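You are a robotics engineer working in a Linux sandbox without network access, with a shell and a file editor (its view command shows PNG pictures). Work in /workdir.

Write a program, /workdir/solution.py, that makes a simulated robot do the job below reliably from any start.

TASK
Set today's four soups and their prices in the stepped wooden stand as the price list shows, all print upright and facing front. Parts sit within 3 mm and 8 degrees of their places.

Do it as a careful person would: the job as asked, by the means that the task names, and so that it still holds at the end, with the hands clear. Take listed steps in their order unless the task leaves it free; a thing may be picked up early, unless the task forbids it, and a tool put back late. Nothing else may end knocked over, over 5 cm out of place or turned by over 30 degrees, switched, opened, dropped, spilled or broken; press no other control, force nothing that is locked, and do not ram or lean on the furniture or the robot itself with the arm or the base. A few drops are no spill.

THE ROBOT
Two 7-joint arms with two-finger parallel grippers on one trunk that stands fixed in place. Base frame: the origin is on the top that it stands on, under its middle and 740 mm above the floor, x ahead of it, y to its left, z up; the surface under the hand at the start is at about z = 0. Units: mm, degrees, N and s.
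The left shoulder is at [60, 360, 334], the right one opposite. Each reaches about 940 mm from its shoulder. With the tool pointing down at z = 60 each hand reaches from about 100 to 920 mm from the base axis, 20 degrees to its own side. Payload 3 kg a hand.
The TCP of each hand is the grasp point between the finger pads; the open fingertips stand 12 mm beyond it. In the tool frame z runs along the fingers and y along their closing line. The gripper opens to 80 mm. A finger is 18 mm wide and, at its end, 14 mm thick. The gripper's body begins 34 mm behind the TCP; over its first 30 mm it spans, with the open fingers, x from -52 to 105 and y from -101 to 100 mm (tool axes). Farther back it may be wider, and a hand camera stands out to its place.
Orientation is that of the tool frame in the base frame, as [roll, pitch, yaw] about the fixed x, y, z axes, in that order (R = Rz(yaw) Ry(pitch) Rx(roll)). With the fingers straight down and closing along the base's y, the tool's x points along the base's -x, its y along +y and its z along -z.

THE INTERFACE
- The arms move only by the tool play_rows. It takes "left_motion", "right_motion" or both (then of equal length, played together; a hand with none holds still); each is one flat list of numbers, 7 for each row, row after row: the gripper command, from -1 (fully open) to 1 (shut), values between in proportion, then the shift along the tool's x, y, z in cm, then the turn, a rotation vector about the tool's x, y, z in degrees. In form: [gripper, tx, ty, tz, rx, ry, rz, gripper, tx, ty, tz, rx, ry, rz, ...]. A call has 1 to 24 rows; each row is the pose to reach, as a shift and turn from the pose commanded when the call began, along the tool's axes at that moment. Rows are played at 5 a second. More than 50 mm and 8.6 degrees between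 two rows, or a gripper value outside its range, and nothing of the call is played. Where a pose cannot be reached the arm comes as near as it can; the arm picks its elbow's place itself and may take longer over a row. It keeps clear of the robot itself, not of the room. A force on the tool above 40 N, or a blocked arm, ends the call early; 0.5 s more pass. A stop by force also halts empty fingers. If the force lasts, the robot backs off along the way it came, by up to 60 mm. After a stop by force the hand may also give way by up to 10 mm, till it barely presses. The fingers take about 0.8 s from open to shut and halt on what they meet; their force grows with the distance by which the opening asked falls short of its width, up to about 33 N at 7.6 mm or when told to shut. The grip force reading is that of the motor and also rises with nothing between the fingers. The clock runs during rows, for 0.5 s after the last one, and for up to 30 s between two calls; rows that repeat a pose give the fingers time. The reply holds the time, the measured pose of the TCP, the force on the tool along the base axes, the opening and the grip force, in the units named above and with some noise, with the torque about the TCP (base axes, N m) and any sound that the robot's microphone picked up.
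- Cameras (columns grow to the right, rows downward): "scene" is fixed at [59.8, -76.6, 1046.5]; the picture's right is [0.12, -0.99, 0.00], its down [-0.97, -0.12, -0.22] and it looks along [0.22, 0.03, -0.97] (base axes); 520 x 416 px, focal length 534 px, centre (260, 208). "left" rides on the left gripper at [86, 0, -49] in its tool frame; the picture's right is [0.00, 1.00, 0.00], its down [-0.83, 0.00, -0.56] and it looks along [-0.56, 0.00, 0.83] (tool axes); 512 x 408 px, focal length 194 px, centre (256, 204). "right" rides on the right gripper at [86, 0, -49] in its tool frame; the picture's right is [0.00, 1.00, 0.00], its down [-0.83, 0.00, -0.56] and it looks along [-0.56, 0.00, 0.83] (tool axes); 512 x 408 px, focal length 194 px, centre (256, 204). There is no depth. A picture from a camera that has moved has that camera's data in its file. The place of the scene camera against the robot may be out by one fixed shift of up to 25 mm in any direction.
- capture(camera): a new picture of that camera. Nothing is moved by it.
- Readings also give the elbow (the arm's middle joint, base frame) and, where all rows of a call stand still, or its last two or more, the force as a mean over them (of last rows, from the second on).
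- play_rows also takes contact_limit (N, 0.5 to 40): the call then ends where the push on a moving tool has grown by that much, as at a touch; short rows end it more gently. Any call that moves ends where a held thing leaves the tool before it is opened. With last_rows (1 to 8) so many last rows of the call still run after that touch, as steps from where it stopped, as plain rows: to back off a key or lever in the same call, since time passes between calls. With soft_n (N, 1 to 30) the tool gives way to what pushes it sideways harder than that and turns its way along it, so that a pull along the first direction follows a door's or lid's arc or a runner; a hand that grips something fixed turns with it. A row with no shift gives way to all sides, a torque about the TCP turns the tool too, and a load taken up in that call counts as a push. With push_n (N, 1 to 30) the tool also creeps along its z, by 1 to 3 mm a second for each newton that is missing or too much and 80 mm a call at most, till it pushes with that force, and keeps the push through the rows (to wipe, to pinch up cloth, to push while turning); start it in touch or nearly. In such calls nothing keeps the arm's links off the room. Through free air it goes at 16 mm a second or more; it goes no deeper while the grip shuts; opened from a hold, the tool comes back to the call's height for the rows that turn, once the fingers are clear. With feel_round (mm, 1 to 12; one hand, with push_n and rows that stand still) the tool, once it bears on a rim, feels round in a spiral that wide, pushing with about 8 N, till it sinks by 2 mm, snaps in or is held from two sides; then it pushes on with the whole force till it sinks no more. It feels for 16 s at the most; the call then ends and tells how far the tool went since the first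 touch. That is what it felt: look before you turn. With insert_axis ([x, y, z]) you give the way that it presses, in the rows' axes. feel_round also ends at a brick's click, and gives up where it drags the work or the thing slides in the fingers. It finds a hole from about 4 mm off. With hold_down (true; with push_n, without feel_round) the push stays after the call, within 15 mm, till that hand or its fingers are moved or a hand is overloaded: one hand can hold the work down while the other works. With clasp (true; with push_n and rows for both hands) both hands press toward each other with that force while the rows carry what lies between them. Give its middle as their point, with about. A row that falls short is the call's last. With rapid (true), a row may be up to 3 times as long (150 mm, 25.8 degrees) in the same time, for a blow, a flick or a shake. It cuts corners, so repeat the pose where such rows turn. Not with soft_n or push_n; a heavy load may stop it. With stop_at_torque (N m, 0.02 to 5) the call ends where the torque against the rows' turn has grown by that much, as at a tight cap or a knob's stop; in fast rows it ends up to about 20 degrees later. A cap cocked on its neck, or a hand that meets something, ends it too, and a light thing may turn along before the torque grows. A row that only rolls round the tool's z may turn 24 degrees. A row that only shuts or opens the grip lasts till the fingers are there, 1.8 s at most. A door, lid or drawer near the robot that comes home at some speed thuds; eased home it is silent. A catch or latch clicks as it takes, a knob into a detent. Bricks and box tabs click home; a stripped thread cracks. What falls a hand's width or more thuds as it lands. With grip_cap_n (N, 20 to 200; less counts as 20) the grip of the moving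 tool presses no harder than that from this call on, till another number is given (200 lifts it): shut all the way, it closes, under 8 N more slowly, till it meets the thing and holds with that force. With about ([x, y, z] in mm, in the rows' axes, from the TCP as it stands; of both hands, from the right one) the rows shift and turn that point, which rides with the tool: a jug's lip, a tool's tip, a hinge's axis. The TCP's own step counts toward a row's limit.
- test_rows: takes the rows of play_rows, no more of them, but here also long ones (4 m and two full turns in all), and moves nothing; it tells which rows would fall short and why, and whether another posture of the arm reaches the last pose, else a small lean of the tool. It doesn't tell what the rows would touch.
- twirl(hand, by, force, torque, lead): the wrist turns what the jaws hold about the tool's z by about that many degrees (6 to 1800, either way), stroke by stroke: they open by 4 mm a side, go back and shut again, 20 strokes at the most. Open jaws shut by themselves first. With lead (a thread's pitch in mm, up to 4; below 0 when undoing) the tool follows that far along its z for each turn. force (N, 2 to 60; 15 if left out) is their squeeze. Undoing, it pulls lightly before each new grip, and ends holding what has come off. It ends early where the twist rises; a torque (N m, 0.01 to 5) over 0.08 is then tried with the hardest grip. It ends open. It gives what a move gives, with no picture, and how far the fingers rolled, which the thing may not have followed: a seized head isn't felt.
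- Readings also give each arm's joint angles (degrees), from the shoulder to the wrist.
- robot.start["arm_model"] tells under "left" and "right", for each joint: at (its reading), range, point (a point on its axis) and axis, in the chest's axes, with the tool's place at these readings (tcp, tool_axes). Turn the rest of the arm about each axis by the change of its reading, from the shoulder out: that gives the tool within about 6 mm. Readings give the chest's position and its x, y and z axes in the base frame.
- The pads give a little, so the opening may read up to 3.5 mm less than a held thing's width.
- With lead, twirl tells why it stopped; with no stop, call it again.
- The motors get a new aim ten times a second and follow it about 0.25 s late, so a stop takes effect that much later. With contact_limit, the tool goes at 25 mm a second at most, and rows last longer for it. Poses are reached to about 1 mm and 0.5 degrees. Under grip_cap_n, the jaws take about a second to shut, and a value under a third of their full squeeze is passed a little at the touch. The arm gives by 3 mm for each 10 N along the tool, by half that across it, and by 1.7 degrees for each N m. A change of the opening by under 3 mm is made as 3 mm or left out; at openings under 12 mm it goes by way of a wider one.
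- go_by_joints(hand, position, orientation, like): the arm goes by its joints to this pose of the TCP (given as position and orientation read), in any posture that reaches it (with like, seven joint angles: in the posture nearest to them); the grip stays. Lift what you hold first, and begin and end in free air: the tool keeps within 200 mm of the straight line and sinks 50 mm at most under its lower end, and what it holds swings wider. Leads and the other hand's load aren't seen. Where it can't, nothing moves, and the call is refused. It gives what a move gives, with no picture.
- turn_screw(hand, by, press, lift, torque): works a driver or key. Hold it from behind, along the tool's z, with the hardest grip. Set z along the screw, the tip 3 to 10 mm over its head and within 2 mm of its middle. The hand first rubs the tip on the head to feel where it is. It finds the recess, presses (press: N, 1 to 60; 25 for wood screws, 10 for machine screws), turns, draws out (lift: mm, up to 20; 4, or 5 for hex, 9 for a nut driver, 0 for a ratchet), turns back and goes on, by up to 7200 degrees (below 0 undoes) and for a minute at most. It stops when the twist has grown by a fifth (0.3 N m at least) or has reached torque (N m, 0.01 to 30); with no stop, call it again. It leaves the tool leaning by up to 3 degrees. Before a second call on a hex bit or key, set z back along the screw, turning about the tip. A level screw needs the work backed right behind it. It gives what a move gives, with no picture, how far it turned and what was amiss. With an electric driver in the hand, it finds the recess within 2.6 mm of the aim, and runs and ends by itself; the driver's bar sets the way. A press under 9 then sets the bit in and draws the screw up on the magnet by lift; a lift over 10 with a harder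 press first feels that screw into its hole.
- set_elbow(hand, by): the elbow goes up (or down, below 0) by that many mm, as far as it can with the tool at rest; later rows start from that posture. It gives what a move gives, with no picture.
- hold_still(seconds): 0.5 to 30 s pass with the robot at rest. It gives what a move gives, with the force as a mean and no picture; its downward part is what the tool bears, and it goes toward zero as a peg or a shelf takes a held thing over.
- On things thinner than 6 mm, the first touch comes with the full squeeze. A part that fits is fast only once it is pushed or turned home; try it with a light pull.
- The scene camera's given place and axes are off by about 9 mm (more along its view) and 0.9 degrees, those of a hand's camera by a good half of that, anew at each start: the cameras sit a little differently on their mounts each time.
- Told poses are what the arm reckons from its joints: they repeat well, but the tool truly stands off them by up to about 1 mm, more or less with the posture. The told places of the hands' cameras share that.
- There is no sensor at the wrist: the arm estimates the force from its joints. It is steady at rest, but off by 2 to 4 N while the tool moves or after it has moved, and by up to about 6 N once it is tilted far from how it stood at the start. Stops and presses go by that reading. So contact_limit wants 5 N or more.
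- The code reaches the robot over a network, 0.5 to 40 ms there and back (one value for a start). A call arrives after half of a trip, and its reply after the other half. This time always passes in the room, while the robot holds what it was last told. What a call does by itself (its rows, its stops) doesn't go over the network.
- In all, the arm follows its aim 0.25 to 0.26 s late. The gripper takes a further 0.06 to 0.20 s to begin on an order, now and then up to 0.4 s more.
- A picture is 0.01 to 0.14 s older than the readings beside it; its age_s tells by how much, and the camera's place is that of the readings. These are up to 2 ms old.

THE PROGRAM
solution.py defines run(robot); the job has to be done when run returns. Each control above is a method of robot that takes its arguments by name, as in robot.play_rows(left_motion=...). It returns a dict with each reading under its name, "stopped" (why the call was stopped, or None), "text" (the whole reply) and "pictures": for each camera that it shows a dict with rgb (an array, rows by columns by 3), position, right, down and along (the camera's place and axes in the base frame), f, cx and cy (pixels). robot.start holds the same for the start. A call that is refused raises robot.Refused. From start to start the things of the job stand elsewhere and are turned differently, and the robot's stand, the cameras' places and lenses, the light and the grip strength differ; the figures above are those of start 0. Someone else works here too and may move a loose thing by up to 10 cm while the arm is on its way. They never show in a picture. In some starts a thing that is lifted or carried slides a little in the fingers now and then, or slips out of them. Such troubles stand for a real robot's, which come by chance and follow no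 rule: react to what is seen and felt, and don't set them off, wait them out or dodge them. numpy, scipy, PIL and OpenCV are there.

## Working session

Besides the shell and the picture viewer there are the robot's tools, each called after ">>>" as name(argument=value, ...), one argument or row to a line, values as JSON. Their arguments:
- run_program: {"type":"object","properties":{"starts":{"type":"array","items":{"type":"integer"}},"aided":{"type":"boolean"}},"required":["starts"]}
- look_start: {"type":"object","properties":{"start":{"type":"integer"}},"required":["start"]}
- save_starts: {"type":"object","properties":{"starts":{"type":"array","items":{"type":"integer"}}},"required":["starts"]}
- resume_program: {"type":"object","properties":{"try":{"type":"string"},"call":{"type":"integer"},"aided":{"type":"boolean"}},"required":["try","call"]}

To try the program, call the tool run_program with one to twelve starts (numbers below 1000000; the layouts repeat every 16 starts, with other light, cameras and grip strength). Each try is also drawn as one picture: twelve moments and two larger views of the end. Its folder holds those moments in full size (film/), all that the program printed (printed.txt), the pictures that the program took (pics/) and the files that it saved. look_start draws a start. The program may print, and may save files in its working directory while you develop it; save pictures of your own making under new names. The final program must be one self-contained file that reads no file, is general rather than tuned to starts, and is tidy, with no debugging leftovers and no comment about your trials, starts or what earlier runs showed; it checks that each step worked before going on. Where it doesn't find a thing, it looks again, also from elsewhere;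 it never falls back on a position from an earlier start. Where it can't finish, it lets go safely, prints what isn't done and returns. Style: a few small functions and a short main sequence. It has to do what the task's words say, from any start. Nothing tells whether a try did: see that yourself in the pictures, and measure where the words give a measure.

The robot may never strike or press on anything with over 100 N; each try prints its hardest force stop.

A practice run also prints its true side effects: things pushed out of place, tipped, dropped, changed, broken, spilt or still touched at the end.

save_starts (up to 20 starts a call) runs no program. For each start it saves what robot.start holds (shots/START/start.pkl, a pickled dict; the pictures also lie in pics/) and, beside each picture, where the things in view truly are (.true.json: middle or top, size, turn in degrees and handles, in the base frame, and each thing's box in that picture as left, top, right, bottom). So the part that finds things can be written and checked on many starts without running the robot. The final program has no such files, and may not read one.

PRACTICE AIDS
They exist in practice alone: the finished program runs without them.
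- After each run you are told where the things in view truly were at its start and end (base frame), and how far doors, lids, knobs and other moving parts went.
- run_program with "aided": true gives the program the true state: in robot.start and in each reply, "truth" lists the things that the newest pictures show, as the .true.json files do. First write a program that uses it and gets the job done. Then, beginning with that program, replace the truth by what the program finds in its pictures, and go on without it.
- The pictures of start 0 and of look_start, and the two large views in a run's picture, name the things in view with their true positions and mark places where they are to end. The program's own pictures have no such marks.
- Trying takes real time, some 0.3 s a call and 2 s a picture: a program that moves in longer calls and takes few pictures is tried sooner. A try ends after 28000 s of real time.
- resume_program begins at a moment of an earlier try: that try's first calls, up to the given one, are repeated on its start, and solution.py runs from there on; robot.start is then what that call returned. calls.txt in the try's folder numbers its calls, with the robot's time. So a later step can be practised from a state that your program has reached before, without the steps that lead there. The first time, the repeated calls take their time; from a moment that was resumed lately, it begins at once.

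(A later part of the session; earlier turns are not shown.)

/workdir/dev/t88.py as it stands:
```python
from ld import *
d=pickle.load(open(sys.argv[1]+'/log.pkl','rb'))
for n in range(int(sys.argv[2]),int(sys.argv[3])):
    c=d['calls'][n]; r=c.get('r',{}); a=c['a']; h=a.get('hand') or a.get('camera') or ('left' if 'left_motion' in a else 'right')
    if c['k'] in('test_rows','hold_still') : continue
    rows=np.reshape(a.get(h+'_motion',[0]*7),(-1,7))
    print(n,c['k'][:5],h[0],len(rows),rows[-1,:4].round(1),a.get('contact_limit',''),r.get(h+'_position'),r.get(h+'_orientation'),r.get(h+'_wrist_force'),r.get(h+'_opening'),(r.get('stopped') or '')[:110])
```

>>> run_program(
  starts=[153,169,157,167,155],
)

```text
start 153: the program ran to its end; ended at 2033 s after 1229 calls; force stops 0; side effects: none; picture: runs/035_start153/film.png
truly, at the start (base frame, mm): price stand middle [363.0, 207.0, 44.0], turned 90.0 degrees; clam chowder name bar middle [234.0, 542.0, 18.0], turned 41.0 degrees; number one block middle [499.0, 171.0, 18.0], turned -38.0 degrees; number two block middle [447.0, -152.0, 18.0], turned 19.0 degrees; number nine block middle [359.0, -37.0, 18.0], turned 36.0 degrees; number nine block middle [155.0, 283.0, 18.0], turned 89.0 degrees; tomato basil name bar middle [210.0, 205.0, 18.0], turned -108.0 degrees; number eight block middle [256.0, -212.0, 18.0], turned 45.0 degrees; number four block middle [432.0, -37.0, 18.0], turned -44.0 degrees; number nine block middle [118.0, 203.0, 18.0], turned -20.0 degrees; tortilla name bar middle [527.0, 477.0, 18.0], turned 93.0 degrees; number one block middle [280.0, -5.0, 18.0], turned 144.0 degrees; number zero block middle [486.0, -25.0, 18.0], turned 120.0 degrees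; number four block middle [101.0, 78.0, 18.0], turned 163.0 degrees; number nine block middle [197.0, -294.0, 18.0], turned 61.0 degrees; black bean name bar middle [434.0, 539.0, 18.0], turned -38.0 degrees
truly, at the end (base frame, mm): price stand middle [362.0, 207.0, 44.0], turned 90.0 degrees; clam chowder name bar middle [295.0, 128.0, 91.0], turned 90.0 degrees; number one block middle [295.0, 233.0, 91.0], turned 90.0 degrees; number two block middle [295.0, 263.0, 91.0], turned 90.0 degrees; number nine block middle [296.0, 305.0, 91.0], turned 90.0 degrees; number nine block middle [446.0, 262.0, 31.0], turned 90.0 degrees; tomato basil name bar middle [345.0, 128.0, 71.0], turned 90.0 degrees; number eight block middle [346.0, 262.0, 71.0], turned 89.0 degrees; number four block middle [446.0, 305.0, 31.0], turned 90.0 degrees; number nine block middle [395.0, 336.0, 51.0], turned 90.0 degrees; tortilla name bar middle [396.0, 128.0, 51.0], turned 90.0 degrees; number one block middle [396.0, 232.0, 51.0], turned 90.0 degrees; number zero block middle [396.0, 263.0, 51.0], turned 90.0 degrees; number four block middle [395.0, 305.0, 51.0], turned 90.0 degrees; number nine block middle [446.0, 336.0, 31.0], turned 90.0 degrees; black bean name bar middle [446.0, 128.0, 31.0], turned 90.0 degrees
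Looking again: a part did not stay where it was set down
rss 701 real 1745 cpu 400 pics 181

start 169: the program ran to its end; ended at 1865 s after 1139 calls; force stops 1, the hardest at 40 N; side effects: none; picture: runs/035_start169/film.png
truly, at the start (base frame, mm): price stand middle [362.0, 208.0, 44.0], turned 90.0 degrees; clam chowder name bar middle [233.0, 542.0, 18.0], turned 41.0 degrees; number one block middle [499.0, 171.0, 18.0], turned -38.0 degrees; number two block middle [447.0, -151.0, 18.0], turned 19.0 degrees; number nine block middle [359.0, -37.0, 18.0], turned 37.0 degrees; number nine block middle [155.0, 283.0, 18.0], turned 89.0 degrees; tomato basil name bar middle [210.0, 205.0, 18.0], turned -108.0 degrees; number eight block middle [256.0, -212.0, 18.0], turned 45.0 degrees; number four block middle [432.0, -37.0, 18.0], turned -44.0 degrees; number nine block middle [118.0, 203.0, 18.0], turned -20.0 degrees; tortilla name bar middle [527.0, 477.0, 18.0], turned 93.0 degrees; number one block middle [280.0, -5.0, 18.0], turned 144.0 degrees; number zero block middle [486.0, -24.0, 18.0], turned 120.0 degrees; number four block middle [101.0, 78.0, 18.0], turned 163.0 degrees; number nine block middle [197.0, -294.0, 18.0], turned 61.0 degrees; black bean name bar middle [434.0, 539.0, 18.0], turned -38.0 degrees
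truly, at the end (base frame, mm): price stand middle [362.0, 208.0, 44.0], turned 90.0 degrees; clam chowder name bar middle [295.0, 128.0, 91.0], turned 90.0 degrees; number one block middle [295.0, 233.0, 91.0], turned 90.0 degrees; number two block middle [295.0, 263.0, 91.0], turned 90.0 degrees; number nine block middle [445.0, 263.0, 31.0], turned 90.0 degrees; number nine block middle [445.0, 335.0, 31.0], turned 90.0 degrees; tomato basil name bar middle [345.0, 128.0, 71.0], turned 90.0 degrees; number eight block middle [346.0, 262.0, 71.0], turned 90.0 degrees; number four block middle [396.0, 305.0, 51.0], turned 90.0 degrees; number nine block middle [295.0, 336.0, 91.0], turned 90.0 degrees; tortilla name bar middle [396.0, 128.0, 51.0], turned 90.0 degrees; number one block middle [395.0, 233.0, 51.0], turned 90.0 degrees; number zero block middle [396.0, 263.0, 51.0], turned 91.0 degrees; number four block middle [446.0, 305.0, 31.0], turned 90.0 degrees; number nine block middle [295.0, 306.0, 91.0], turned 90.0 degrees; black bean name bar middle [446.0, 128.0, 31.0], turned 90.0 degrees
Looking again: a part did not stay where it was set down
rss 751 real 1587 cpu 345 pics 160

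start 157: the program ran to its end; ended at 3707 s after 1891 calls; force stops 0; side effects: none; picture: runs/035_start157/film.png
truly, at the start (base frame, mm): price stand middle [291.0, 179.0, 44.0], turned 94.0 degrees; clam chowder name bar middle [487.0, 500.0, 18.0], turned -127.0 degrees; number one block middle [143.0, 260.0, 18.0], turned -158.0 degrees; number two block middle [302.0, -47.0, 18.0], turned -32.0 degrees; number nine block middle [296.0, -132.0, 18.0], turned -129.0 degrees; number nine block middle [345.0, -102.0, 18.0], turned -70.0 degrees; tomato basil name bar middle [428.0, 367.0, 18.0], turned 92.0 degrees; number eight block middle [453.0, -14.0, 18.0], turned -80.0 degrees; number four block middle [409.0, -222.0, 18.0], turned 131.0 degrees; number nine block middle [-2.0, -113.0, 18.0], turned 171.0 degrees; tortilla name bar middle [211.0, 476.0, 18.0], turned -105.0 degrees; number one block middle [437.0, -61.0, 18.0], turned 27.0 degrees; number zero block middle [126.0, -32.0, 18.0], turned -92.0 degrees; number four block middle [438.0, 52.0, 18.0], turned -121.0 degrees; number nine block middle [207.0, -284.0, 18.0], turned 16.0 degrees; black bean name bar middle [371.0, 470.0, 18.0], turned 72.0 degrees
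truly, at the end (base frame, mm): price stand middle [291.0, 179.0, 44.0], turned 94.0 degrees; clam chowder name bar middle [230.0, 96.0, 91.0], turned 94.0 degrees; number one block middle [323.0, 206.0, 51.0], turned 93.0 degrees; number two block middle [222.0, 230.0, 91.0], turned 93.0 degrees; number nine block middle [219.0, 273.0, 91.0], turned 93.0 degrees; number nine block middle [371.0, 239.0, 31.0], turned 93.0 degrees; tomato basil name bar middle [280.0, 99.0, 71.0], turned 94.0 degrees; number eight block middle [271.0, 233.0, 71.0], turned 93.0 degrees; number four block middle [368.0, 282.0, 31.0], turned 93.0 degrees; number nine block middle [217.0, 302.0, 91.0], turned 94.0 degrees; tortilla name bar middle [329.0, 102.0, 51.0], turned 94.0 degrees; number one block middle [223.0, 200.0, 91.0], turned 93.0 degrees; number zero block middle [321.0, 236.0, 51.0], turned 93.0 degrees; number four block middle [269.0, 276.0, 71.0], turned 93.0 degrees; number nine block middle [317.0, 309.0, 51.0], turned 93.0 degrees; black bean name bar middle [379.0, 105.0, 31.0], turned 94.0 degrees
Looking again: a part has been swept out of a tight place
Looking again: the fingers did not get a part free
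Looking again: a part slipped out of the fingers
Looking again: a part slipped out of the fingers
Looking again: the fingers did not get a part free
Looking again: a part slipped out of the fingers
Looking again: the hand met something on its way down
Looking again: the stand has been moved
rss 651 real 3278 cpu 1100 pics 281

start 167: the program ran to its end; ended at 2033 s after 1213 calls; force stops 0; side effects: none; picture: runs/035_start167/film.png
truly, at the start (base frame, mm): price stand middle [331.0, 109.0, 44.0], turned 89.0 degrees; clam chowder name bar middle [187.0, 304.0, 18.0], turned 81.0 degrees; number one block middle [456.0, -91.0, 18.0], turned 114.0 degrees; number two block middle [90.0, -77.0, 18.0], turned 149.0 degrees; number nine block middle [198.0, -298.0, 18.0], turned 116.0 degrees; number nine block middle [475.0, -44.0, 18.0], turned 137.0 degrees; tomato basil name bar middle [123.0, 169.0, 18.0], turned 166.0 degrees; number eight block middle [455.0, -154.0, 18.0], turned -102.0 degrees; number nine block middle [239.0, -191.0, 18.0], turned 48.0 degrees; tortilla name bar middle [464.0, 378.0, 18.0], turned -18.0 degrees; number one block middle [268.0, -309.0, 18.0], turned -140.0 degrees; number zero block middle [214.0, -123.0, 18.0], turned 77.0 degrees; number four block middle [168.0, -227.0, 18.0], turned -115.0 degrees; number nine block middle [296.0, -223.0, 18.0], turned 29.0 degrees; black bean name bar middle [271.0, 418.0, 18.0], turned -97.0 degrees; number nine block middle [140.0, -106.0, 18.0], turned 176.0 degrees
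truly, at the end (base frame, mm): price stand middle [331.0, 109.0, 44.0], turned 89.0 degrees; clam chowder name bar middle [262.0, 31.0, 91.0], turned 89.0 degrees; number one block middle [265.0, 135.0, 91.0], turned 90.0 degrees; number two block middle [266.0, 166.0, 91.0], turned 89.0 degrees; number nine block middle [415.0, 162.0, 31.0], turned 88.0 degrees; number nine block middle [266.0, 208.0, 91.0], turned 89.0 degrees; tomato basil name bar middle [312.0, 30.0, 71.0], turned 89.0 degrees; number eight block middle [316.0, 164.0, 71.0], turned 88.0 degrees; number four block middle [367.0, 206.0, 51.0], turned 89.0 degrees; number nine block middle [317.0, 237.0, 71.0], turned 89.0 degrees; tortilla name bar middle [363.0, 29.0, 51.0], turned 89.0 degrees; number one block middle [365.0, 133.0, 51.0], turned 89.0 degrees; number zero block middle [366.0, 163.0, 51.0], turned 89.0 degrees; number four block middle [317.0, 207.0, 71.0], turned 88.0 degrees; number nine block middle [267.0, 239.0, 91.0], turned 89.0 degrees; black bean name bar middle [413.0, 28.0, 31.0], turned 89.0 degrees
Looking again: a part has been swept out of a tight place
Looking again: a part slipped out of the fingers
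Looking again: a part slipped out of the fingers
Looking again: the fingers did not get a part free
rss 563 real 1720 cpu 380 pics 179

start 155: the program ran to its end; ended at 1498 s after 991 calls; force stops 0; side effects: none; picture: runs/035_start155/film.png
truly, at the start (base frame, mm): price stand middle [309.0, 4.0, 44.0], turned 5.0 degrees; clam chowder name bar middle [420.0, 217.0, 18.0], turned -81.0 degrees; number one block middle [443.0, -152.0, 18.0], turned 83.0 degrees; number two block middle [273.0, -535.0, 18.0], turned -15.0 degrees; number nine block middle [414.0, -380.0, 18.0], turned -91.0 degrees; number nine block middle [506.0, -191.0, 18.0], turned -141.0 degrees; tomato basil name bar middle [107.0, 234.0, 18.0], turned -160.0 degrees; number eight block middle [400.0, -423.0, 18.0], turned -70.0 degrees; number four block middle [337.0, -251.0, 18.0], turned -162.0 degrees; number nine block middle [438.0, -331.0, 18.0], turned 73.0 degrees; tortilla name bar middle [215.0, 292.0, 18.0], turned 83.0 degrees; number one block middle [327.0, -158.0, 18.0], turned 140.0 degrees; number zero block middle [263.0, -246.0, 18.0], turned 92.0 degrees; number four block middle [383.0, -278.0, 18.0], turned -108.0 degrees; number nine block middle [210.0, -212.0, 18.0], turned -30.0 degrees; black bean name bar middle [298.0, 256.0, 18.0], turned -84.0 degrees
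truly, at the end (base frame, mm): price stand middle [309.0, 4.0, 44.0], turned 5.0 degrees; clam chowder name bar middle [224.0, 64.0, 91.0], turned 5.0 degrees; number one block middle [336.0, -27.0, 51.0], turned 5.0 degrees; number two block middle [358.0, 76.0, 91.0], turned 5.0 degrees; number nine block middle [434.0, 32.0, 71.0], turned 5.0 degrees; number nine block middle [401.0, 80.0, 91.0], turned 5.0 degrees; tomato basil name bar middle [228.0, 14.0, 71.0], turned 5.0 degrees; number eight block middle [362.0, 26.0, 71.0], turned 6.0 degrees; number four block middle [414.0, -70.0, 31.0], turned 5.0 degrees; number nine block middle [371.0, -73.0, 31.0], turned 5.0 degrees; tortilla name bar middle [234.0, -36.0, 56.0], turned 5.0 degrees; number one block middle [327.0, 73.0, 91.0], turned 5.0 degrees; number zero block middle [367.0, -24.0, 51.0], turned 5.0 degrees; number four block middle [409.0, -20.0, 51.0], turned 5.0 degrees; number nine block middle [444.0, -68.0, 31.0], turned 5.0 degrees; black bean name bar middle [237.0, -86.0, 31.0], turned 5.0 degrees
rss 688 real 1170 cpu 181 pics 138
```

```bash
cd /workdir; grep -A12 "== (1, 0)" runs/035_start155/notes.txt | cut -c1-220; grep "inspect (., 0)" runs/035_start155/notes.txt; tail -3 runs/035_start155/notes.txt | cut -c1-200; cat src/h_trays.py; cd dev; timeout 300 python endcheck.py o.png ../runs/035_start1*
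```

```text
 666  64 c394 == (1, 0) right [215.2, 291.2] 402.42 0.56
 685  65 c403 take 1.0 [-0.5, 0.5, 0.6] [54.0, 22.0, 16.0, 127.0, -5.0, 8.0, -189.0]
 695  65 c410 gripped 16 16.0 16.0 [-0.5, -0.0, 0.7, 0.2, 0.0, -0.1]
 705  66 c417 aim 0.82 [-0.5, 0.6, 0.0]
 711  67 c423 aim 0.58 [0.1, -1.1, -0.3]
 713  67 c427 insert [-0.5, 0.1, 1.0, 0.1, -0.9, 0.0] [0.7, 1.5, 2.1]
 716  67 c428 wiggled [-0.4, 0.4, 0.4, 0.4, -0.4, 0.0] None
 721  68 c433 aim 0.78 [-0.8, 0.0, 0.1]
 721  68 c433 seated [100.0, 1.4, 3.0, -2.0] [100.0, 1.7, 3.2, 0.6] [100.0, 1.1, 3.7, -4.5]
 721  68 c433 == (1, 1) right [442.9, -153.0] 36.07 0.6899999976158142
 727  69 c437 take 0.98 [0.7, -0.6, -3.2] [34.0, 0.0, -6.0, 150.0, 0.0, 30.0, -58.0]
 735  69 c442 gripped 16 16.0 16.0 [-0.1, 0.0, 0.2, -0.3, -0.1, 0.0]
 743  70 c448 aim 0.9 [0.5, -0.4, -0.1]
1450 137 c986 inspect (0, 0) 2.57 0.23
1450 137 c986 inspect (1, 0) 2.19 0.1
1450 137 c986 inspect (2, 0) 2.13 0.19
1450 137 c986 inspect (3, 0) 2.6 0.32
1450 137 c986 inspect (3, 3) 1.91 0.51
1450 137 c986 inspect (3, 4) 2.14 0.3
1483 138 c989 survey parts 3 placed 18 matched 0 of 0 clutter 40 unread 0 lying cpu 181


# ------------------------------------------------------------------ parts that have fallen

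class Clue:
    """What a picture tells of a part that is not yet known, given the things that are."""

    def __init__(self, view, things, solids):
        ground = np.clip(np.maximum(2 * view.table - 0.8, -1.25 * view.green - 0.75), 0, 1)
        colourless = np.float32(np.clip(2 - 2 * np.abs(view.green), 0, 1) * (1 - ground))
        self.view, self.depths = view, view.depths(solids)
        self.usable = view.usable & np.isinf(view.depths([(where, half + 1.5) for where, half in things]))
        self.foreign = self.usable * cv2.morphologyEx(colourless, cv2.MORPH_OPEN, np.ones((3, 3)))
        self.ground = self.usable * ground

    def cover(self, image, poses, points, normals):
        """The sum of an image over what the picture would show of a surface in these poses."""
        view, local = self.view, inverse(self.view.camera) @ poses
        spots = apply(local, points)
        facing = np.maximum(-(unit(local[:, None, :3, 3]) @ local[:, :3, :3] @ normals.T)[:, 0], 0)
        columns, rows = np.int32(np.clip(view.centre + 0.5 + view.focal * spots[..., :2] / spots[..., 2:], 0, view.size - 1)).T
        return (facing * image[rows, columns].T * (spots[..., 2] < self.depths[rows, columns].T + 2)).sum(1)


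def skin(half):
    """Points spread over a box, and their normals, which are so long that its outline covers about 1."""
    part, points, normals = Part(half, None), [], []
    for face, size in zip(part.faces, part.sizes):
        counts = np.ceil(size[:2] / (3.2 if part.bar else 2.2))
        points.append(apply(face, grid(*[((2 * np.arange(n) + 1) / n - 1) * s for n, s in zip(counts, size)], [0])))
        normals += [face[:3, 2] * size[0] * size[1] / len(points[-1])] * len(points[-1])
    return np.concatenate(points), np.array(normals) * 4 / norm(normals, axis=1).sum()


def suspects(world, clues, bar):
    """Yields the points at which most pictures show something new that is as bright as a bar, or as dark as a block."""
    heights, votes = np.arange(8, 140, 8), []
    tones = [clue.view.shade > 0.55 if bar else cv2.erode(clue.view.shade, np.ones((7, 7))) < 0.6 for clue in clues]
    for z in heights:
        showing = sum(clue.view.chart(clue.foreign * tone, z) for clue, tone in zip(clues, tones))
        looking = sum(clue.view.chart(clue.usable, z) for clue in clues)
        votes.append(blur(showing / (looking + 1), 2.5) * world.table_cells())
    votes = np.array(votes)
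    while votes.max() > 0.25:
        layer, row, column = np.unravel_index(votes.argmax(), votes.shape)
        yield np.r_[CELLS[row, column], heights[layer]]
        votes[:, norm(CELLS - CELLS[row, column], axis=2) < (70 if bar else 30)] = 0


def fit_stray(half, spot, clues, solids, random):
    """The pose near a spot in which a part best fills the new outlines in the pictures, resting on the solids."""
    surface, images, (places, sizes) = skin(half), [clue.foreign - clue.ground for clue in clues], stack(solids)
    near = point_gaps(spot[None], places, sizes)[0] < 2 * norm(half) + 10

    def merit(poses):
        gaps = box_gaps(poses[:, None], half[None], (places[near], sizes[near]), 0.0)[:, 0]
        return np.mean([clue.cover(image, poses, *surface) for clue, image in zip(clues, images)], 0) \
            + 0.04 * np.minimum(gaps + 0.7, 0) - 0.002 * poses[:, 2, 3]

    poses = shift(*spot) @ twist(random.normal(0, (5, 5, 9, 150, 150, 150), (1500, 6))) \
        @ twist(np.outer(random.uniform(-0.8, 0.8, 1500), (half[0], 0, 0, 0, 0, 0)))
    return climb(poses, merit, np.r_[2 + half / 6, 18, [min(18, 450 / half[0])] * 2], np.geomspace(150, 8, 25), random)[0]


def gather_clues(rig, views, without=None):
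    """The clues in these views, and the solids that a fallen part may rest on."""
    world = rig.world
    things = world.contents(without) + [list_box(world.board)] + world.feet
    solids = things + stand_solids(world.stand) + MAST_BOXES + [slab(0)]
    beyond = [box((-FAR, -50), (-FAR, FAR), (-1, 0)), box((-FAR, FAR), (-FAR, world.edges[1] + 10), (-1, 0))]
    return [Clue(view, things + world.props + walls(*world.edges)[1:] + beyond, solids) for view in views], solids


def examine(rig, spot, half):
    """Look at a spot from all sides; gives the part that lies there, if there is one."""
    world, views = rig.world, []
    for lean, heading in ((0, 0), (50, 0), (50, 90), (50, 180), (50, 270)):
        face = pose(spot + 8 * UP, (world.stand @ turn(2, heading) @ turn(0, lean))[:3, :3])
        views += filter(None, [rig.look(rectangles(face, (half[0] + 15,) * 2)[None], gain([0], 1.6), 0.02, whole=False)])
    if len(views) < 3:
        return None
    clues, solids = gather_clues(rig, views)
    part = Part(half, fit_stray(half, spot, clues, solids, rig.random))
    filled, empty, around = (np.mean([clue.cover(getattr(clue, image), part.pose[None], *skin(half + margin)) for clue in clues])
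                             for image, margin in (("foreign", 0), ("ground", 0), ("foreign", 10)))
    note("stray", part.bar, spot, part.pose[:3, 3], part.pose[2, :3], filled, empty, around, part.has_its_colour(views, world.screens()))
    if filled > max(0.15, 3 * empty, 1.6 * around) and part.has_its_colour(views, world.screens()):
        level = Part(half, settled(part, part.pose))
        rests = coincide(part.pose, level.pose)
        if world.begun() or rests and abs(level.pose[2, 2]) > 0.99:
            part.stray = not (rests and level.settle(views, world.screens()) > 0.6 and coincide(part.pose, level.pose))
            return part if part.stray else level


def find_strays(rig):
    """Search for the parts that are not accounted for: they may lie on the stand, or lean on something."""
    world = rig.world
    for half in (BAR, BLOCK):
        for _ in range(4):
            if not world.lacks(half is BAR):
                break
            spots = first(suspects(world, gather_clues(rig, world.views)[0], half is BAR), 3)
            part = first(filter(None, (examine(rig, spot, half) for spot in spots)))
            if not part:
                break
            world.parts.append(part)
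            if not part.stray:
                part.study(world.views, world.screens(part))
                read_parts(rig, [part])


def inspect_stand(rig):
    """Look into the stand, and strike off the parts that are no longer in their pockets."""
    world = rig.world
    views = [rig.look(rectangles(world.stand @ shift(x, z=50), (90, 115))[None], gain([0], 1.2), heading=heading)
             for x, heading in ((-70, 0), (70, 90), (-70, 180), (70, 270))]
    for place, part in list(world.placed.items()):
        clues, _ = gather_clues(rig, filter(None, views), part)
        filled, empty = (sum(clue.cover(getattr(clue, image), world.pocket(place)[None], *skin(part.half)) for clue in clues)
                         for image in ("foreign", "ground"))
        note("inspect", place, filled[0], empty[0])
        if empty > filled * (0.5 if part.bar else 5) + 0.1:
            world.forget(part)
```

View /workdir/dev/o.png

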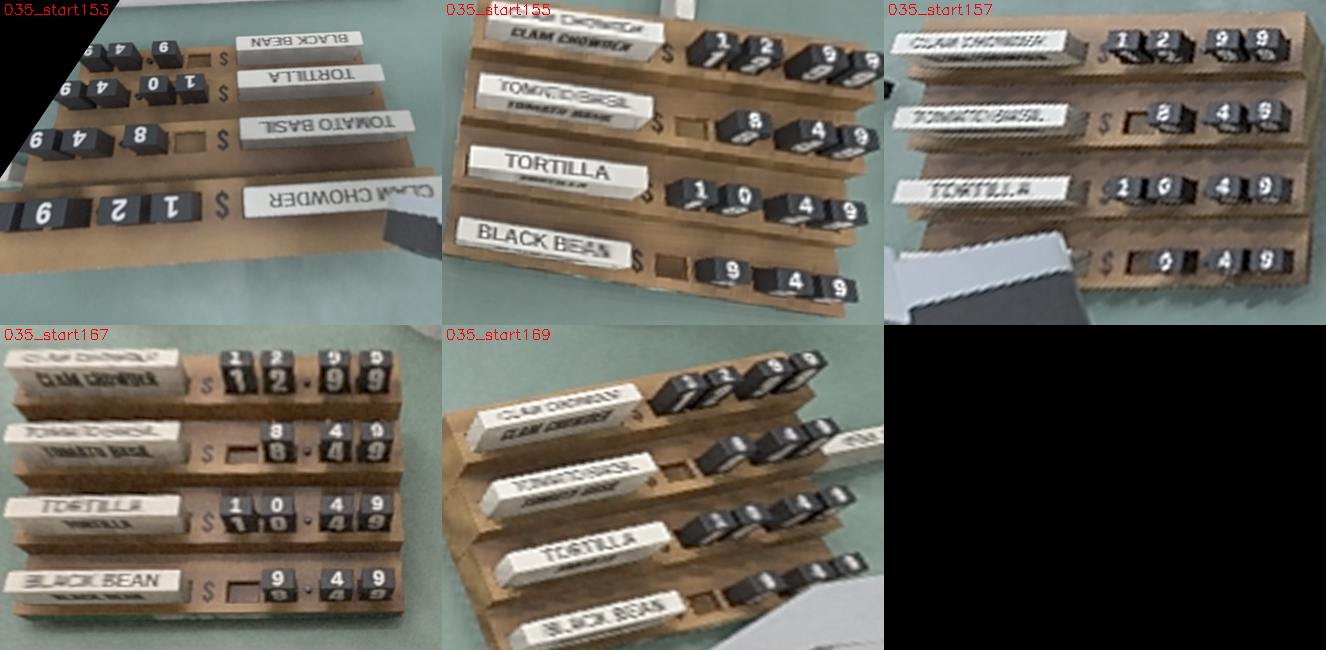

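```bash
cd /workdir; cat src/c_see.py | sed -n 1,243p
```

```text
# ------------------------------------------------------------------ seeing

TABLE_GREEN = 0.085  # the table's greenness once the colour cast is taken out
CELL, CHART_CORNER, CHART_SIZE = 2.0, np.array([-100.0, -800]), (450, 800)
CELLS = np.stack(np.meshgrid(*map(np.arange, CHART_SIZE)), -1) * CELL + CHART_CORNER


def greenness(red, green):
    return (green - red) / (green + red + 30)


def red_gain(red, green):
    """The factor on red that takes the colour cast out of a picture that mostly shows the table."""
    hue = greenness(red, green)
    table = np.abs(hue - np.percentile(hue[(hue > 0.04) & (hue < 0.16)], 70)) < 0.02
    red, green = np.median(red[table]), np.median(green[table])
    return float((green - TABLE_GREEN * (green + 30)) / (red * (1 + TABLE_GREEN)))


def blur(image, sigma):
    return cv2.GaussianBlur(np.asarray(image, np.float32), (0, 0), sigma)


class View:
    """A picture of a hand camera; balls are the parts of the robot that may stand in it."""

    def __init__(self, shot, arm, tool, balls):
        self.told, self.arm, self.tool, self.balls = told_camera(shot), arm, tool, balls
        self.hand = [(tool @ where, half + 2) for where, half in hand_boxes(arm.opening)[:FINGERS + 2]]
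        self.load = [(tool @ where, half + 3) for where, half in arm.hand()[HAND_BOXES:]]
        self.focal, self.centre = shot["f"], np.array([shot["cx"], shot["cy"]]) - 0.5
        self.size = np.array(shot["rgb"].shape[1::-1])
        red, green, blue = cv2.split(blur(shot["rgb"], 0.5))
        arm.red_gain = arm.red_gain or red_gain(red, green)
        self.green = greenness(red * arm.red_gain, green) / TABLE_GREEN
        self.grey = (red + green + blue) / 3
        self.grey /= self.grey.mean()
        plain = (np.abs(self.green - 1.1) < 0.4) & (self.grey > 0.42)
        self.shade = self.grey * (blur(plain, 9) + 1e-3) / (blur(self.grey * plain, 9) + 1e-3)
        self.table = np.min([self.green, 1.5 * self.shade - 0.3, 2 - 15 * greenness(green, blue)], 0)
        self.usable = ~self.doubtful()
        self.table[~self.usable | (blur(self.green > 1.9, 2) > 0.03)] = 0
        self.wood = blur(np.where(self.green < -0.8, 1, -1) * self.usable, 1.5)[2::4, 2::4].copy()

    @property
    def camera(self):
        return self.told @ self.arm.mount_error

    def project(self, points, camera=None):
        local = apply(inverse(self.camera if camera is None else camera), points)
        return self.centre + self.focal * local[..., :2] / np.maximum(local[..., 2:], 1e-3)

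    def sample(self, image, pixels):
        return ndimage.map_coordinates(image, [pixels[..., 1], pixels[..., 0]], order=1)

    def sees(self, points, boxes=()):
        """Which points lie in the picture and are hidden neither by the robot nor by these boxes."""
        pixels = self.project(points)
        seen = ((pixels > 3) & (pixels < self.size - 4)).all(-1)
        seen[seen] = ~hidden(self.camera[:3, 3], points[seen], self.hand + list(boxes), self.balls)
        return seen

    def sharpness(self, corners, boxes):
        """How finely the picture shows these rectangles; 0 for those that are partly hidden."""
        sharp = sharpness(self.camera[None], self.focal, corners, self.size[1] / 2)[0]
        return sharp * self.sees(probes(corners), boxes).all(1)

    def rays(self, step):
        """The lines of sight through squares of step pixels, each as far as a depth of 1 mm."""
        pixels = np.stack(np.meshgrid(*[np.arange((step - 1) / 2, size, step) for size in self.size]), -1)
        return np.dstack([(pixels - self.centre) / self.focal, np.ones(pixels.shape[:2])]) @ self.camera[:3, :3].T

    def depths(self, boxes):
        """For each pixel the depth of the nearest of these boxes."""
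        depths = np.array([ray_lengths(self.camera[:3, 3], row, boxes) for row in self.rays(2)])
        return cv2.resize(depths, self.size.tolist(), interpolation=cv2.INTER_NEAREST)

    def doubtful(self):
        """The pixels that may show the robot, or show the table too coarsely."""
        eye = self.camera[:3, 3]
        ends = eye + 650 * self.rays(4)
        hand, body = (hidden(eye, ends.reshape(-1, 3), *screens).reshape(ends.shape[:2])
                      for screens in ((self.hand + self.load,), (MAST_BOXES, self.balls)))
        mask = cv2.dilate(np.uint8(hand), np.ones((7, 7))) | body | (ends[..., 2] > 0) | (unit(ends - eye)[..., 2] > -0.4)
        return cv2.resize(mask, self.size.tolist(), interpolation=cv2.INTER_NEAREST) > 0

    def flattened(self, image, plane, corner, step, size):
        """An image as it appears on the x-y plane of a pose, in a grid from a corner on."""
        lens = np.array([[self.focal, 0, self.centre[0]], [0, self.focal, self.centre[1]], [0, 0, 1]])
        raster = np.array([[step, 0, corner[0]], [0, step, corner[1]], [0, 0, 0], [0, 0, 1]])
        return cv2.warpPerspective(image, lens @ (inverse(self.camera) @ plane)[:3] @ raster, size,
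                                   flags=cv2.INTER_LINEAR | cv2.WARP_INVERSE_MAP)

    def chart(self, image, height):
        return self.flattened(np.float32(image), shift(z=height), CHART_CORNER, CELL, CHART_SIZE)

    def patch(self, face, half):
        """The grey picture of a rectangle, at two pixels a millimetre."""
        return self.flattened(self.grey, face, 0.25 - np.array(half), 0.5, (int(4 * half[0]), int(4 * half[1])))


def ray_lengths(eye, rays, boxes):
    """After how many of its own lengths each ray from the eye meets a box."""
    poses, halves = stack(boxes)
    begin, along = (eye - poses[:, None, :3, 3]) @ poses[:, :3, :3], rays @ poses[:, :3, :3] + 1e-9
    a, b = (-halves[:, None] - begin) / along, (halves[:, None] - begin) / along
    enter, leave = np.minimum(a, b).max(2), np.maximum(a, b).min(2)
    return np.where((enter < leave) & (enter > 0), enter, np.inf).min(0)


def hidden(eye, points, boxes, balls=()):
    """Which points are hidden from the eye by boxes or balls."""
    rays = points - eye
    blocked = ray_lengths(eye, rays, boxes) < 1 - 1.5 / norm(rays, axis=1)
    if len(balls):
        ahead = unit(rays) @ (balls[:, :3] - eye).T
        aside = ((balls[:, :3] - eye) ** 2).sum(1) - ahead ** 2
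        blocked |= ((aside < balls[:, 3] ** 2) & (ahead > 0) & (ahead < norm(rays, axis=1)[:, None])).any(1)
    return blocked


def find_rectangles(chart, half, yaw_step, least, margins=(1.5, 8)):
    """Yields the level poses at which a rectangle is filled in a chart while its rim is not, best first."""
    reach = int((norm(half) + margins[1]) / CELL)
    spots = (np.stack(np.meshgrid(*[np.arange(-reach, reach + 1)] * 2), -1) * CELL)
    scores, yaws = np.zeros(chart.shape, np.float32), np.zeros(chart.shape)
    for yaw in np.arange(0, 180, yaw_step):
        out = (np.abs(spots @ turn(2, yaw)[:2, :2]) - half).max(-1)
        inside, rim = out < -1, (out > margins[0]) & (out < margins[1])
        score = cv2.filter2D(chart, -1, inside / inside.sum() - rim / rim.sum(), borderType=cv2.BORDER_CONSTANT)
        yaws[score > scores], scores = yaw, np.maximum(score, scores)
    while scores.max() > least:
        best = np.unravel_index(scores.argmax(), scores.shape)
        found = shift(*CELLS[best]) @ turn(2, yaws[best])
        yield found, scores[best]
        scores[covered([(found, np.array(half))], 7)] = 0


def covered(boxes, margin):
    """The cells of a chart under these boxes."""
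    mask = np.zeros(CHART_SIZE[::-1], np.uint8)
    for where, half in boxes:
        half = np.r_[half + margin, 0][:3]
        corners = apply(where, half * grid(*[(-1, 1)] * 3))[:, :2]
        cv2.fillConvexPoly(mask, cv2.convexHull(np.int32((corners - CHART_CORNER) / CELL + 0.5)), 1)
    return mask > 0


def outline(corners, spacing, inset=2.0):
    """Points along a line of corners, each with its direction: shape (n, 2, 3)."""
    corners, out = np.array(corners, float), []
    for a, b in zip(corners[:-1], corners[1:]):
        length = norm(b - a)
        out += [(a + unit(b - a) * s, unit(b - a)) for s in np.linspace(inset, length - inset, 1 + int(length / spacing))]
    return np.array(out)


def rectangle(x, y, z, spacing):
    """The outline of a level rectangle, anticlockwise seen from above."""
    return outline([(x[i], y[j], z) for i, j in ((0, 0), (1, 0), (1, 1), (0, 1), (0, 0))], spacing)


def find_edges(view, image, edges, reach, least):
    """Search across model edges for a rise of the image to their left; gives pixels, normals and which were found."""
    pixels = view.project(edges[:, 0])
    along = unit(view.project(edges[:, 0] + 0.5 * edges[:, 1]) - pixels)
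    normals = np.c_[along[:, 1], -along[:, 0]]
    steps = np.arange(-reach - 1, reach + 1.01, 0.5)
    lines = pixels[:, None] + steps[:, None] * normals[:, None]
    profile = np.mean([view.sample(image, lines + s * along[:, None]) for s in (-1, 0, 1)], 0)
    rise, steps = (profile[:, 2:] - profile[:, :-2]), steps[1:-1]
    peaks = (rise[:, 1:-1] >= rise[:, :-2]) & (rise[:, 1:-1] > rise[:, 2:]) & (rise[:, 1:-1] > least)
    best = 1 + (peaks * np.sqrt(np.abs(rise[:, 1:-1])) * np.exp(-(steps[1:-1] / reach) ** 2)).argmax(1)
    a, b, c = (rise[np.arange(len(best)), best + k] for k in (-1, 0, 1))
    offset = steps[best] + 0.25 * np.clip((a - c) / np.minimum(a - 2 * b + c, -1e-9), -1, 1)
    return pixels + offset[:, None] * normals, normals, peaks.any(1)


def fit(where, spread, views, model, reaches, arms=()):
    """Fit a pose, and the camera mounts of these arms, to the edges in the views.

    spread tells how far each of the pose's six freedoms may be off. model(view, pose) lists the visible edges
    as (image, edges in the thing's frame, least rise). Gives the pose and the share of edges that agree with it.
    """
    spread = np.r_[np.maximum(spread, 1e-4), np.tile([5, 5, 5, 0.6, 0.6, 0.6], len(arms))]
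    x = np.r_[np.zeros(6), *[between(np.eye(4), arm.mount_error) for arm in arms]]

    def misses(x, matches):
        mounts = {arm: twist(x[6 * i + 6:6 * i + 12]) for i, arm in enumerate(arms)}
        placed = where @ twist(x[:6])
        return np.concatenate([((view.project(apply(placed, points), view.told @ mounts.get(view.arm, view.arm.mount_error))
                                 - pixels) * normals).sum(1) for view, points, pixels, normals in matches])

    for reach in reaches:
        placed, matches, count = where @ twist(x[:6]), [], 0
        for view in views:
            zoom = np.clip(view.focal / apply(inverse(view.camera), placed[:3, 3])[2], 1, 2)
            for image, edges, least in model(view, placed):
                if len(edges):
                    moved = np.stack([apply(placed, edges[:, 0]), edges[:, 1] @ placed[:3, :3].T], 1)
                    pixels, normals, found = find_edges(view, image, moved, round(reach * zoom), least)
                    matches.append((view, edges[found, 0], pixels[found], normals[found] / zoom))
                    count += len(edges)
        if sum(len(match[1]) for match in matches) < 6:
            return placed, 0.0
        miss = misses(x, matches)
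        slopes = np.array([(misses(x + 0.01 * e, matches) - miss) / 0.01 for e in np.eye(len(x))]).T
        step = np.zeros(len(x))
        for scale in np.geomspace(reach, max(reach / 5, 0.4), 6):
            weights = 1 / (1 + ((miss + slopes @ step) / scale) ** 2) ** 2
            step = -np.linalg.solve(slopes.T * weights @ slopes + np.diag(spread ** -2),
                                    slopes.T * weights @ miss + x / spread ** 2)
        x += step
        for i, arm in enumerate(arms):
            arm.mount_error = twist(x[6 * i + 6:6 * i + 12])
    return where @ twist(x[:6]), (np.abs(miss + slopes @ step) < 1).sum() / count


def rectangles(frames, half):
    """The corners of rectangles in the x-y planes of these poses."""
    return apply(frames, np.array([(-1, -1, 0), (1, -1, 0), (1, 1, 0), (-1, 1, 0)]) * np.r_[half, 0])


def probes(corners):
    """Points spread over rectangles (m, 4, 3)."""
    return np.concatenate([corners, (corners + np.roll(corners, 1, 1)) / 2, corners.mean(1, keepdims=True)], 1)


def sharpness(cameras, focal, corners, lowest):
    """Pixels a millimetre, in their worst direction, on rectangles (m, 4, 3) for cameras (n, 4, 4).

    It is 0 for those that face away, leave the picture or reach below the row lowest, counted from its middle.
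    """
    local = (corners.reshape(-1, 3) - cameras[:, None, :3, 3]) @ cameras[:, :3, :3]
    pixels = (focal * local[..., :2] / np.maximum(local[..., 2:], 1e-3)).reshape(len(cameras), -1, 4, 2)
    inside = ((pixels > (-243, -191)) & (pixels < (243, lowest))).all((2, 3))
    u, v = [(pixels[:, :, a] + pixels[:, :, 2] - pixels[:, :, 0] - pixels[:, :, b])
            / (2 * norm(corners[:, a] - corners[:, 0], axis=1)[:, None]) for a, b in ((1, 3), (3, 1))]
    area = u[..., 1] * v[..., 0] - u[..., 0] * v[..., 1]
    total = (u ** 2 + v ** 2).sum(-1) / 2 + 1e-9
    return inside * np.maximum(area, 0) / np.sqrt(total + np.sqrt(np.maximum(total ** 2 - area ** 2, 0)))
```

```bash
cd /workdir; cat src/e_parts.py; sed -n 1,50p src/d_stand.py; cd dev; python t88.py ../runs/035_start155 424 432 | cut -c1-200
```

```text
# ------------------------------------------------------------------ the bars and blocks

FRONT, BACK, TOP, BOTTOM = range(4)
FACE_TURNS = np.array([turn(0, 90), turn(2, 180) @ turn(0, 90), turn(0, 0), turn(0, 180),
                       turn(2, 90) @ turn(0, 90), turn(2, -90) @ turn(0, 90)])
TELLING, LEGIBLE = 0.45, 0.9  # pixels a millimetre that tell print from none, and one print from another
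UPRIGHT, FLAT, ON_END = turn(0, 0), turn(0, -90), turn(1, 90)


class Part:
    """A name bar or a number block."""

    def __init__(self, half, where):
        self.half, self.pose, self.bar = half, where, half[0] > 30
        self.sizes = np.abs(half @ FACE_TURNS[:, :3, :3]).round(3)
        self.faces = np.array([face @ shift(z=size[2]) for face, size in zip(FACE_TURNS, self.sizes)])
        self.edges = [outline(rectangles(face, size[:2])[[0, 1, 2, 3, 0]], 4) for face, size in zip(self.faces, self.sizes)]
        self.print, self.sharp = None, np.zeros(4)
        self.home, self.handled, self.stray, self.warnings, self.moves = where, False, False, 4, 0

    @property
    def box(self):
        return self.pose, self.half

    @property
    def upright(self):
        return bool(self.pose[2, 2] > 0.99)

    def inner_points(self):
        return apply(self.pose, grid(*[(-0.6, 0, 0.6)] * 3) * self.half)

    def label(self, face):
        """The pose and half sizes of the field on a face that may bear print."""
        blank = 3.5 if face in (FRONT, BACK) and self.sharp[BOTTOM] else 0
        return self.pose @ self.faces[face] @ shift(y=blank), self.sizes[face, :2] - (8 if self.bar else 2.5, 2 + blank)

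    def model(self, screens):
        """The part's edges for fit(): its outline, and the rim of the face that the light falls on."""
        def model(view, where):
            eye, lit, found = apply(inverse(where), view.camera[:3, 3]), (FACE_TURNS[:, :3, 2] @ where[2, :3]).argmax(), []
            for face, edges in enumerate(self.edges):
                if apply(inverse(self.faces[face]), eye)[2] > 0:
                    outward = np.cross(edges[:, 1], FACE_TURNS[face, :3, 2])
                    crease = ((eye - edges[:, 0]) * outward).sum(1) > 0
                    bright = (crease | self.bar) & (face == lit)
                    seen = view.sees(apply(where, edges[:, 0]), screens)
                    found += [(edges[seen & bright], edges[seen & ~bright & ~crease])]
            if not found:
                return []
            rim, outer = map(np.concatenate, zip(*found))
            return [(view.grey, rim, 0.03), (-np.abs(view.green), outer, 0.1) if self.bar else (-view.grey, outer, 0.06)]
        return model

    def has_its_colour(self, views, screens):
        """Whether these views show black where a block should be, or cream where a bar should be."""
        points, colours = self.inner_points(), []
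        for view in views:
            pixels = view.project(points[view.sees(points, screens)])
            colours += zip(view.sample(view.green, pixels), view.sample(view.shade, pixels))
        (least_green, least_shade), (green, shade) = np.percentile(colours or [(1, 1)], [15, 50], axis=0)
        return least_green > -0.8 and green < 0.65 and (shade > 0.55 if self.bar else least_shade < 0.6)

    def settle(self, views, screens, reaches=(5, 3, 2)):
        """Fit the pose of a part that rests on the table; gives the share of its edges that agree."""
        level = np.abs(self.pose[2, :3])
        self.pose, share = fit(self.pose, np.r_[6 * (1 - level), 15 * level], views, self.model(screens), reaches)
        return share

    def is_there(self, views, screens):
        views, probe = clearest(views, self.pose[:3, 3], screens), copy.copy(self)
        return probe.settle(views, screens) > 0.5 and coincide(self.pose, probe.pose) and self.has_its_colour(views, screens)

    def refit(self, views, screens):
        """Fit the pose anew in the clearest views; until the part is read, it may also turn out to lie otherwise."""
        if self.settle(clearest(views, self.pose[:3, 3], screens), screens) < 0.85 and self.sharp[FRONT] < LEGIBLE:
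            other, _ = best_part(shift(*self.pose[:2, 3]) @ turn(2, yaw_of(self.pose)), self.half, views, screens)
            if not coincide(self.pose, other.pose):
                self.pose, self.sharp, self.print = other.pose, other.sharp, None

    def study(self, views, screens):
        """Turn the part's frame so that its front and top are the printed faces, and keep the print of its front."""
        def best_look(face):
            sharp = [view.sharpness(rectangles(*self.label(face))[None], screens)[0] for view in views]
            return max(sharp), views[np.argmax(sharp)]

        for pair, flip in (((TOP, BOTTOM), turn(1, 180)), ((FRONT, BACK), turn(2, 180))):
            (sharp, view), face = max(((best_look(face), face) for face in pair), key=lambda look: look[0][0])
            if sharp > max(TELLING, self.sharp[pair[1]]):
                self.sharp[pair[1]] = sharp
                if (np.percentile(ink(view.patch(*self.label(face))), 93) > (0.14 if self.bar else 0.3)) != (face == pair[0]):
                    self.pose, self.sharp[FRONT] = self.pose @ flip, 0
        sharp, view = best_look(FRONT)
        if self.upright and self.sharp[BACK] and sharp > max(TELLING, self.sharp[FRONT]):
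            self.sharp[FRONT], self.print = sharp, glyph(ink(view.patch(*self.label(FRONT))))

    def unread(self):
        """The faces that still have to be looked at, each with how finely it was seen."""
        faces = ([FRONT] if self.sharp[BACK] else [FRONT, BACK]) * self.upright + ([] if self.sharp[BOTTOM] else [TOP, BOTTOM])
        return [(rectangles(*self.label(face)), self.sharp[face]) for face in faces if self.sharp[face] < LEGIBLE]


def resting(spot, half, attitude):
    """The pose of a part that rests in this attitude on a level spot."""
    return spot @ shift(z=np.abs(attitude[2, :3]) @ half) @ attitude


def settled(part, where):
    """The pose in which a part comes to rest on the table, if it tips from this one about its lowest corner."""
    level = aligned(where, UP, apply(where, -np.sign(where[2, :3]) * part.half))
    return shift(z=-underside(level, part.half)) @ level


def coincide(a, b):
    way = inverse(a) @ b
    return norm(way[:3, 3]) < 6 and np.abs(np.diag(way)).min() > 0.94


def clearest(views, point, screens, count=4):
    """The nearest views that show a point."""
    showing = [view for view in views if view.sees(point[None], screens)[0]]
    return sorted(showing, key=lambda view: norm(view.camera[:3, 3] - point))[:count]


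def best_part(spot, half, views, screens):
    """The part on a spot that fits the views best, with the share of its edges that agree."""
    views, fits = clearest(views, spot[:3, 3] + [0, 0, 16], screens), []
    for attitude, yaw in itertools.product((UPRIGHT, FLAT, ON_END), (0, 45, 90, 135)):
        if half is BLOCK or yaw == 0:
            part = Part(half, resting(spot @ turn(2, yaw), half, attitude))
            fits.append((part, part.settle(views, screens)))
    return max(fits, key=lambda pair: pair[1])


def bare_chart(views, heights):
    """How surely each cell is bare, because some view saw the table through it at one of these heights."""
    return np.clip(2 * np.max([view.chart(view.table, z) for view in views for z in heights], 0) - 0.8, 0, 1)


def find_parts(views, screens):
    """The parts that explain the small things on the table, other than these screens."""
    parts, disc = [], cv2.getStructuringElement(cv2.MORPH_ELLIPSE, (27, 27))
    for half, heights, footprint in ((BAR, (3, 18, 33), (63, 9)), (BAR, (3, 13), (63, 19)), (BAR, (3, 60, 110), (19, 9)),
                                     (BLOCK, (3, 18, 33), (13, 9)), (BLOCK, (3, 13), (17, 11))):
        small = cv2.morphologyEx(1 - bare_chart(views, heights), cv2.MORPH_TOPHAT, disc)
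        small[covered([part.box for part in parts] + screens[len(MAST_BOXES):], 6)] = 0
        for spot, _ in find_rectangles(small, footprint, 4 if half is BAR else 15, 0.45):
            others = screens + [other.box for other in parts]
            part, share = best_part(spot, half, views, others)
            if share > 0.5 and box_gaps(part.pose[None, None], half[None], stack(others)) > -4 \
                    and part.has_its_colour(clearest(views, part.pose[:3, 3], others), others):
                parts.append(part)
    return parts


# ------------------------------------------------------------------ the stand and the price list

BLOCK, BAR = np.array([12.0, 8, 18]), np.array([62.5, 8, 18])  # half sizes
STAND_HALF, POCKET_DEPTH = np.array([151.0, 100]), 9.0
STEP_FRONTS, STEP_TOPS = np.array([-100.0, -50, 0, 50]), np.array([22.0, 42, 62, 82])
POCKET_X, POCKET_Y = (-78.8, 25.0, 55.0, 97.9, 127.9), STEP_FRONTS + 17.1
POCKET_RIMS = [(63.5, 9.0, 0.0)] + [(12.7, 8.7, 1.2)] * 4  # half sizes, and the depth of the chamfer
STEP_EDGES = np.concatenate([rectangle((-151.5, 151.5), (y - 0.4, y + 50.4), z, 8) for y, z in zip(STEP_FRONTS, STEP_TOPS)])
STAND_CORNERS = np.array([(x, y, z) for x in (-151, 151) for y, z in ((-100, 0), (-100, 20), (55, 82), (100, 82), (100, 0))])
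POCKET_EDGES = np.concatenate([rectangle((x - a, x + a), (y + b, y - b), z - chamfer, 5)
                               for y, z in zip(POCKET_Y, STEP_TOPS) for x, (a, b, chamfer) in zip(POCKET_X, POCKET_RIMS)])
LIST_LEAN = 60.0  # the list's frame lies in its plane, at the table, with y up the sheet
LINE_Y, FIELD_X = (55.6, 106.7, 157.8, 209.0), (-103.7, 32.7, 71.8, 128.6, 168.0)
LINE_EDGES = rectangle((-198.5, 198.5), (LINE_Y[0] - 24, LINE_Y[-1] + 24), 0, 8)
HEADING_EDGES = rectangle((-198.5, 198.5), (257, 300), 0, 12)


def stand_boxes(stand):
    return [box((-STAND_HALF[0], STAND_HALF[0]), (y, STAND_HALF[1]), (0, z), stand) for y, z in zip(STEP_FRONTS, STEP_TOPS)]


def stand_solids(stand):
    """The stand in more detail, with a groove for each row of pockets."""
    return [box((-STAND_HALF[0], STAND_HALF[0]), (y + front, y + back), (0, z - depth), stand)
            for y, z in zip(STEP_FRONTS, STEP_TOPS) for front, back, depth in ((0, 8, 0), (0, 50, POCKET_DEPTH), (26, 50, 0))]


def stand_model(things=(), pockets=True):
    """The stand's edges for fit(): its outline against the table, and the pockets' rims unless a bar outshines them."""
    def model(view, stand):
        eye, solids = view.camera[:3, 3], stand_boxes(stand) + list(things)
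        screens = solids + MAST_BOXES + view.load
        beside = apply(stand, STEP_EDGES[:, 0] + 3 * np.cross(STEP_EDGES[:, 1], [0, 0, 1]))
        behind = eye + (beside - eye) * eye[2] / (eye[2] - beside[:, 2:])
        free = view.sees(apply(stand, STEP_EDGES[:, 0]), screens) & ~hidden(eye, behind, solids)
        rims = apply(shift(z=1.2) @ stand, POCKET_EDGES[:, 0])
        bars = stack([slab(0)] + [thing for thing in things if thing[1] is BAR])
        rims = view.sees(rims, screens) & pockets & (point_gaps(rims, *bars) > 3).all(1)
        return [(-view.green, STEP_EDGES[free], 0.25), (view.grey, POCKET_EDGES[rims], 0.03)]
    return model


def woodiness(views, stands):
    """By how much wood outweighs everything else within the stand's outline in the views, for these poses."""
    scores = np.zeros(len(stands))
    for view in views:
        outlines = np.int32(np.clip(view.project(apply(stands, STAND_CORNERS)) / 4, -2000, 2000))
        for i, corners in enumerate(outlines):
424 play_ r 1 [ 1.  -0.1 -0.   0.2] 8.0 [178.9, -41.4, 80.9] [179.8, -23.8, 5.1] [-0.3, 0.5, 2.8] 15.5 
426 play_ r 6 [ 1.  -0.6 -0.   1.4] 8.0 [178.0, -41.3, 68.9] [-179.9, -24.9, 5.1] [0.7, 1.5, 2.1] 15.5 stopped in row 6 (right hand): the force on the tool changed by as much as was asked; the command
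427 play_ r 12 [1. 0. 0. 0.]  [178.2, -41.1, 68.8] [-179.6, -24.4, 5.0] [0.3, 2.5, 6.0] 15.5 
428 play_ r 2 [0.4 0.  0.  0. ]  [178.1, -41.3, 68.8] [-179.7, -24.4, 5.0] [0.8, 1.2, 2.2] 24.5 
429 play_ r 2 [ 0.4  1.2 -0.  -2.4]  [179.4, -41.3, 94.6] [179.8, -24.1, 5.2] [1.7, 1.2, 0.7] 24.5 
430 play_ r 5 [ 0.4  2.6  0.  -6.1]  [178.9, -42.1, 161.1] [-179.9, -23.6, 5.2] [-0.6, 1.7, 1.2] 24.5 
```

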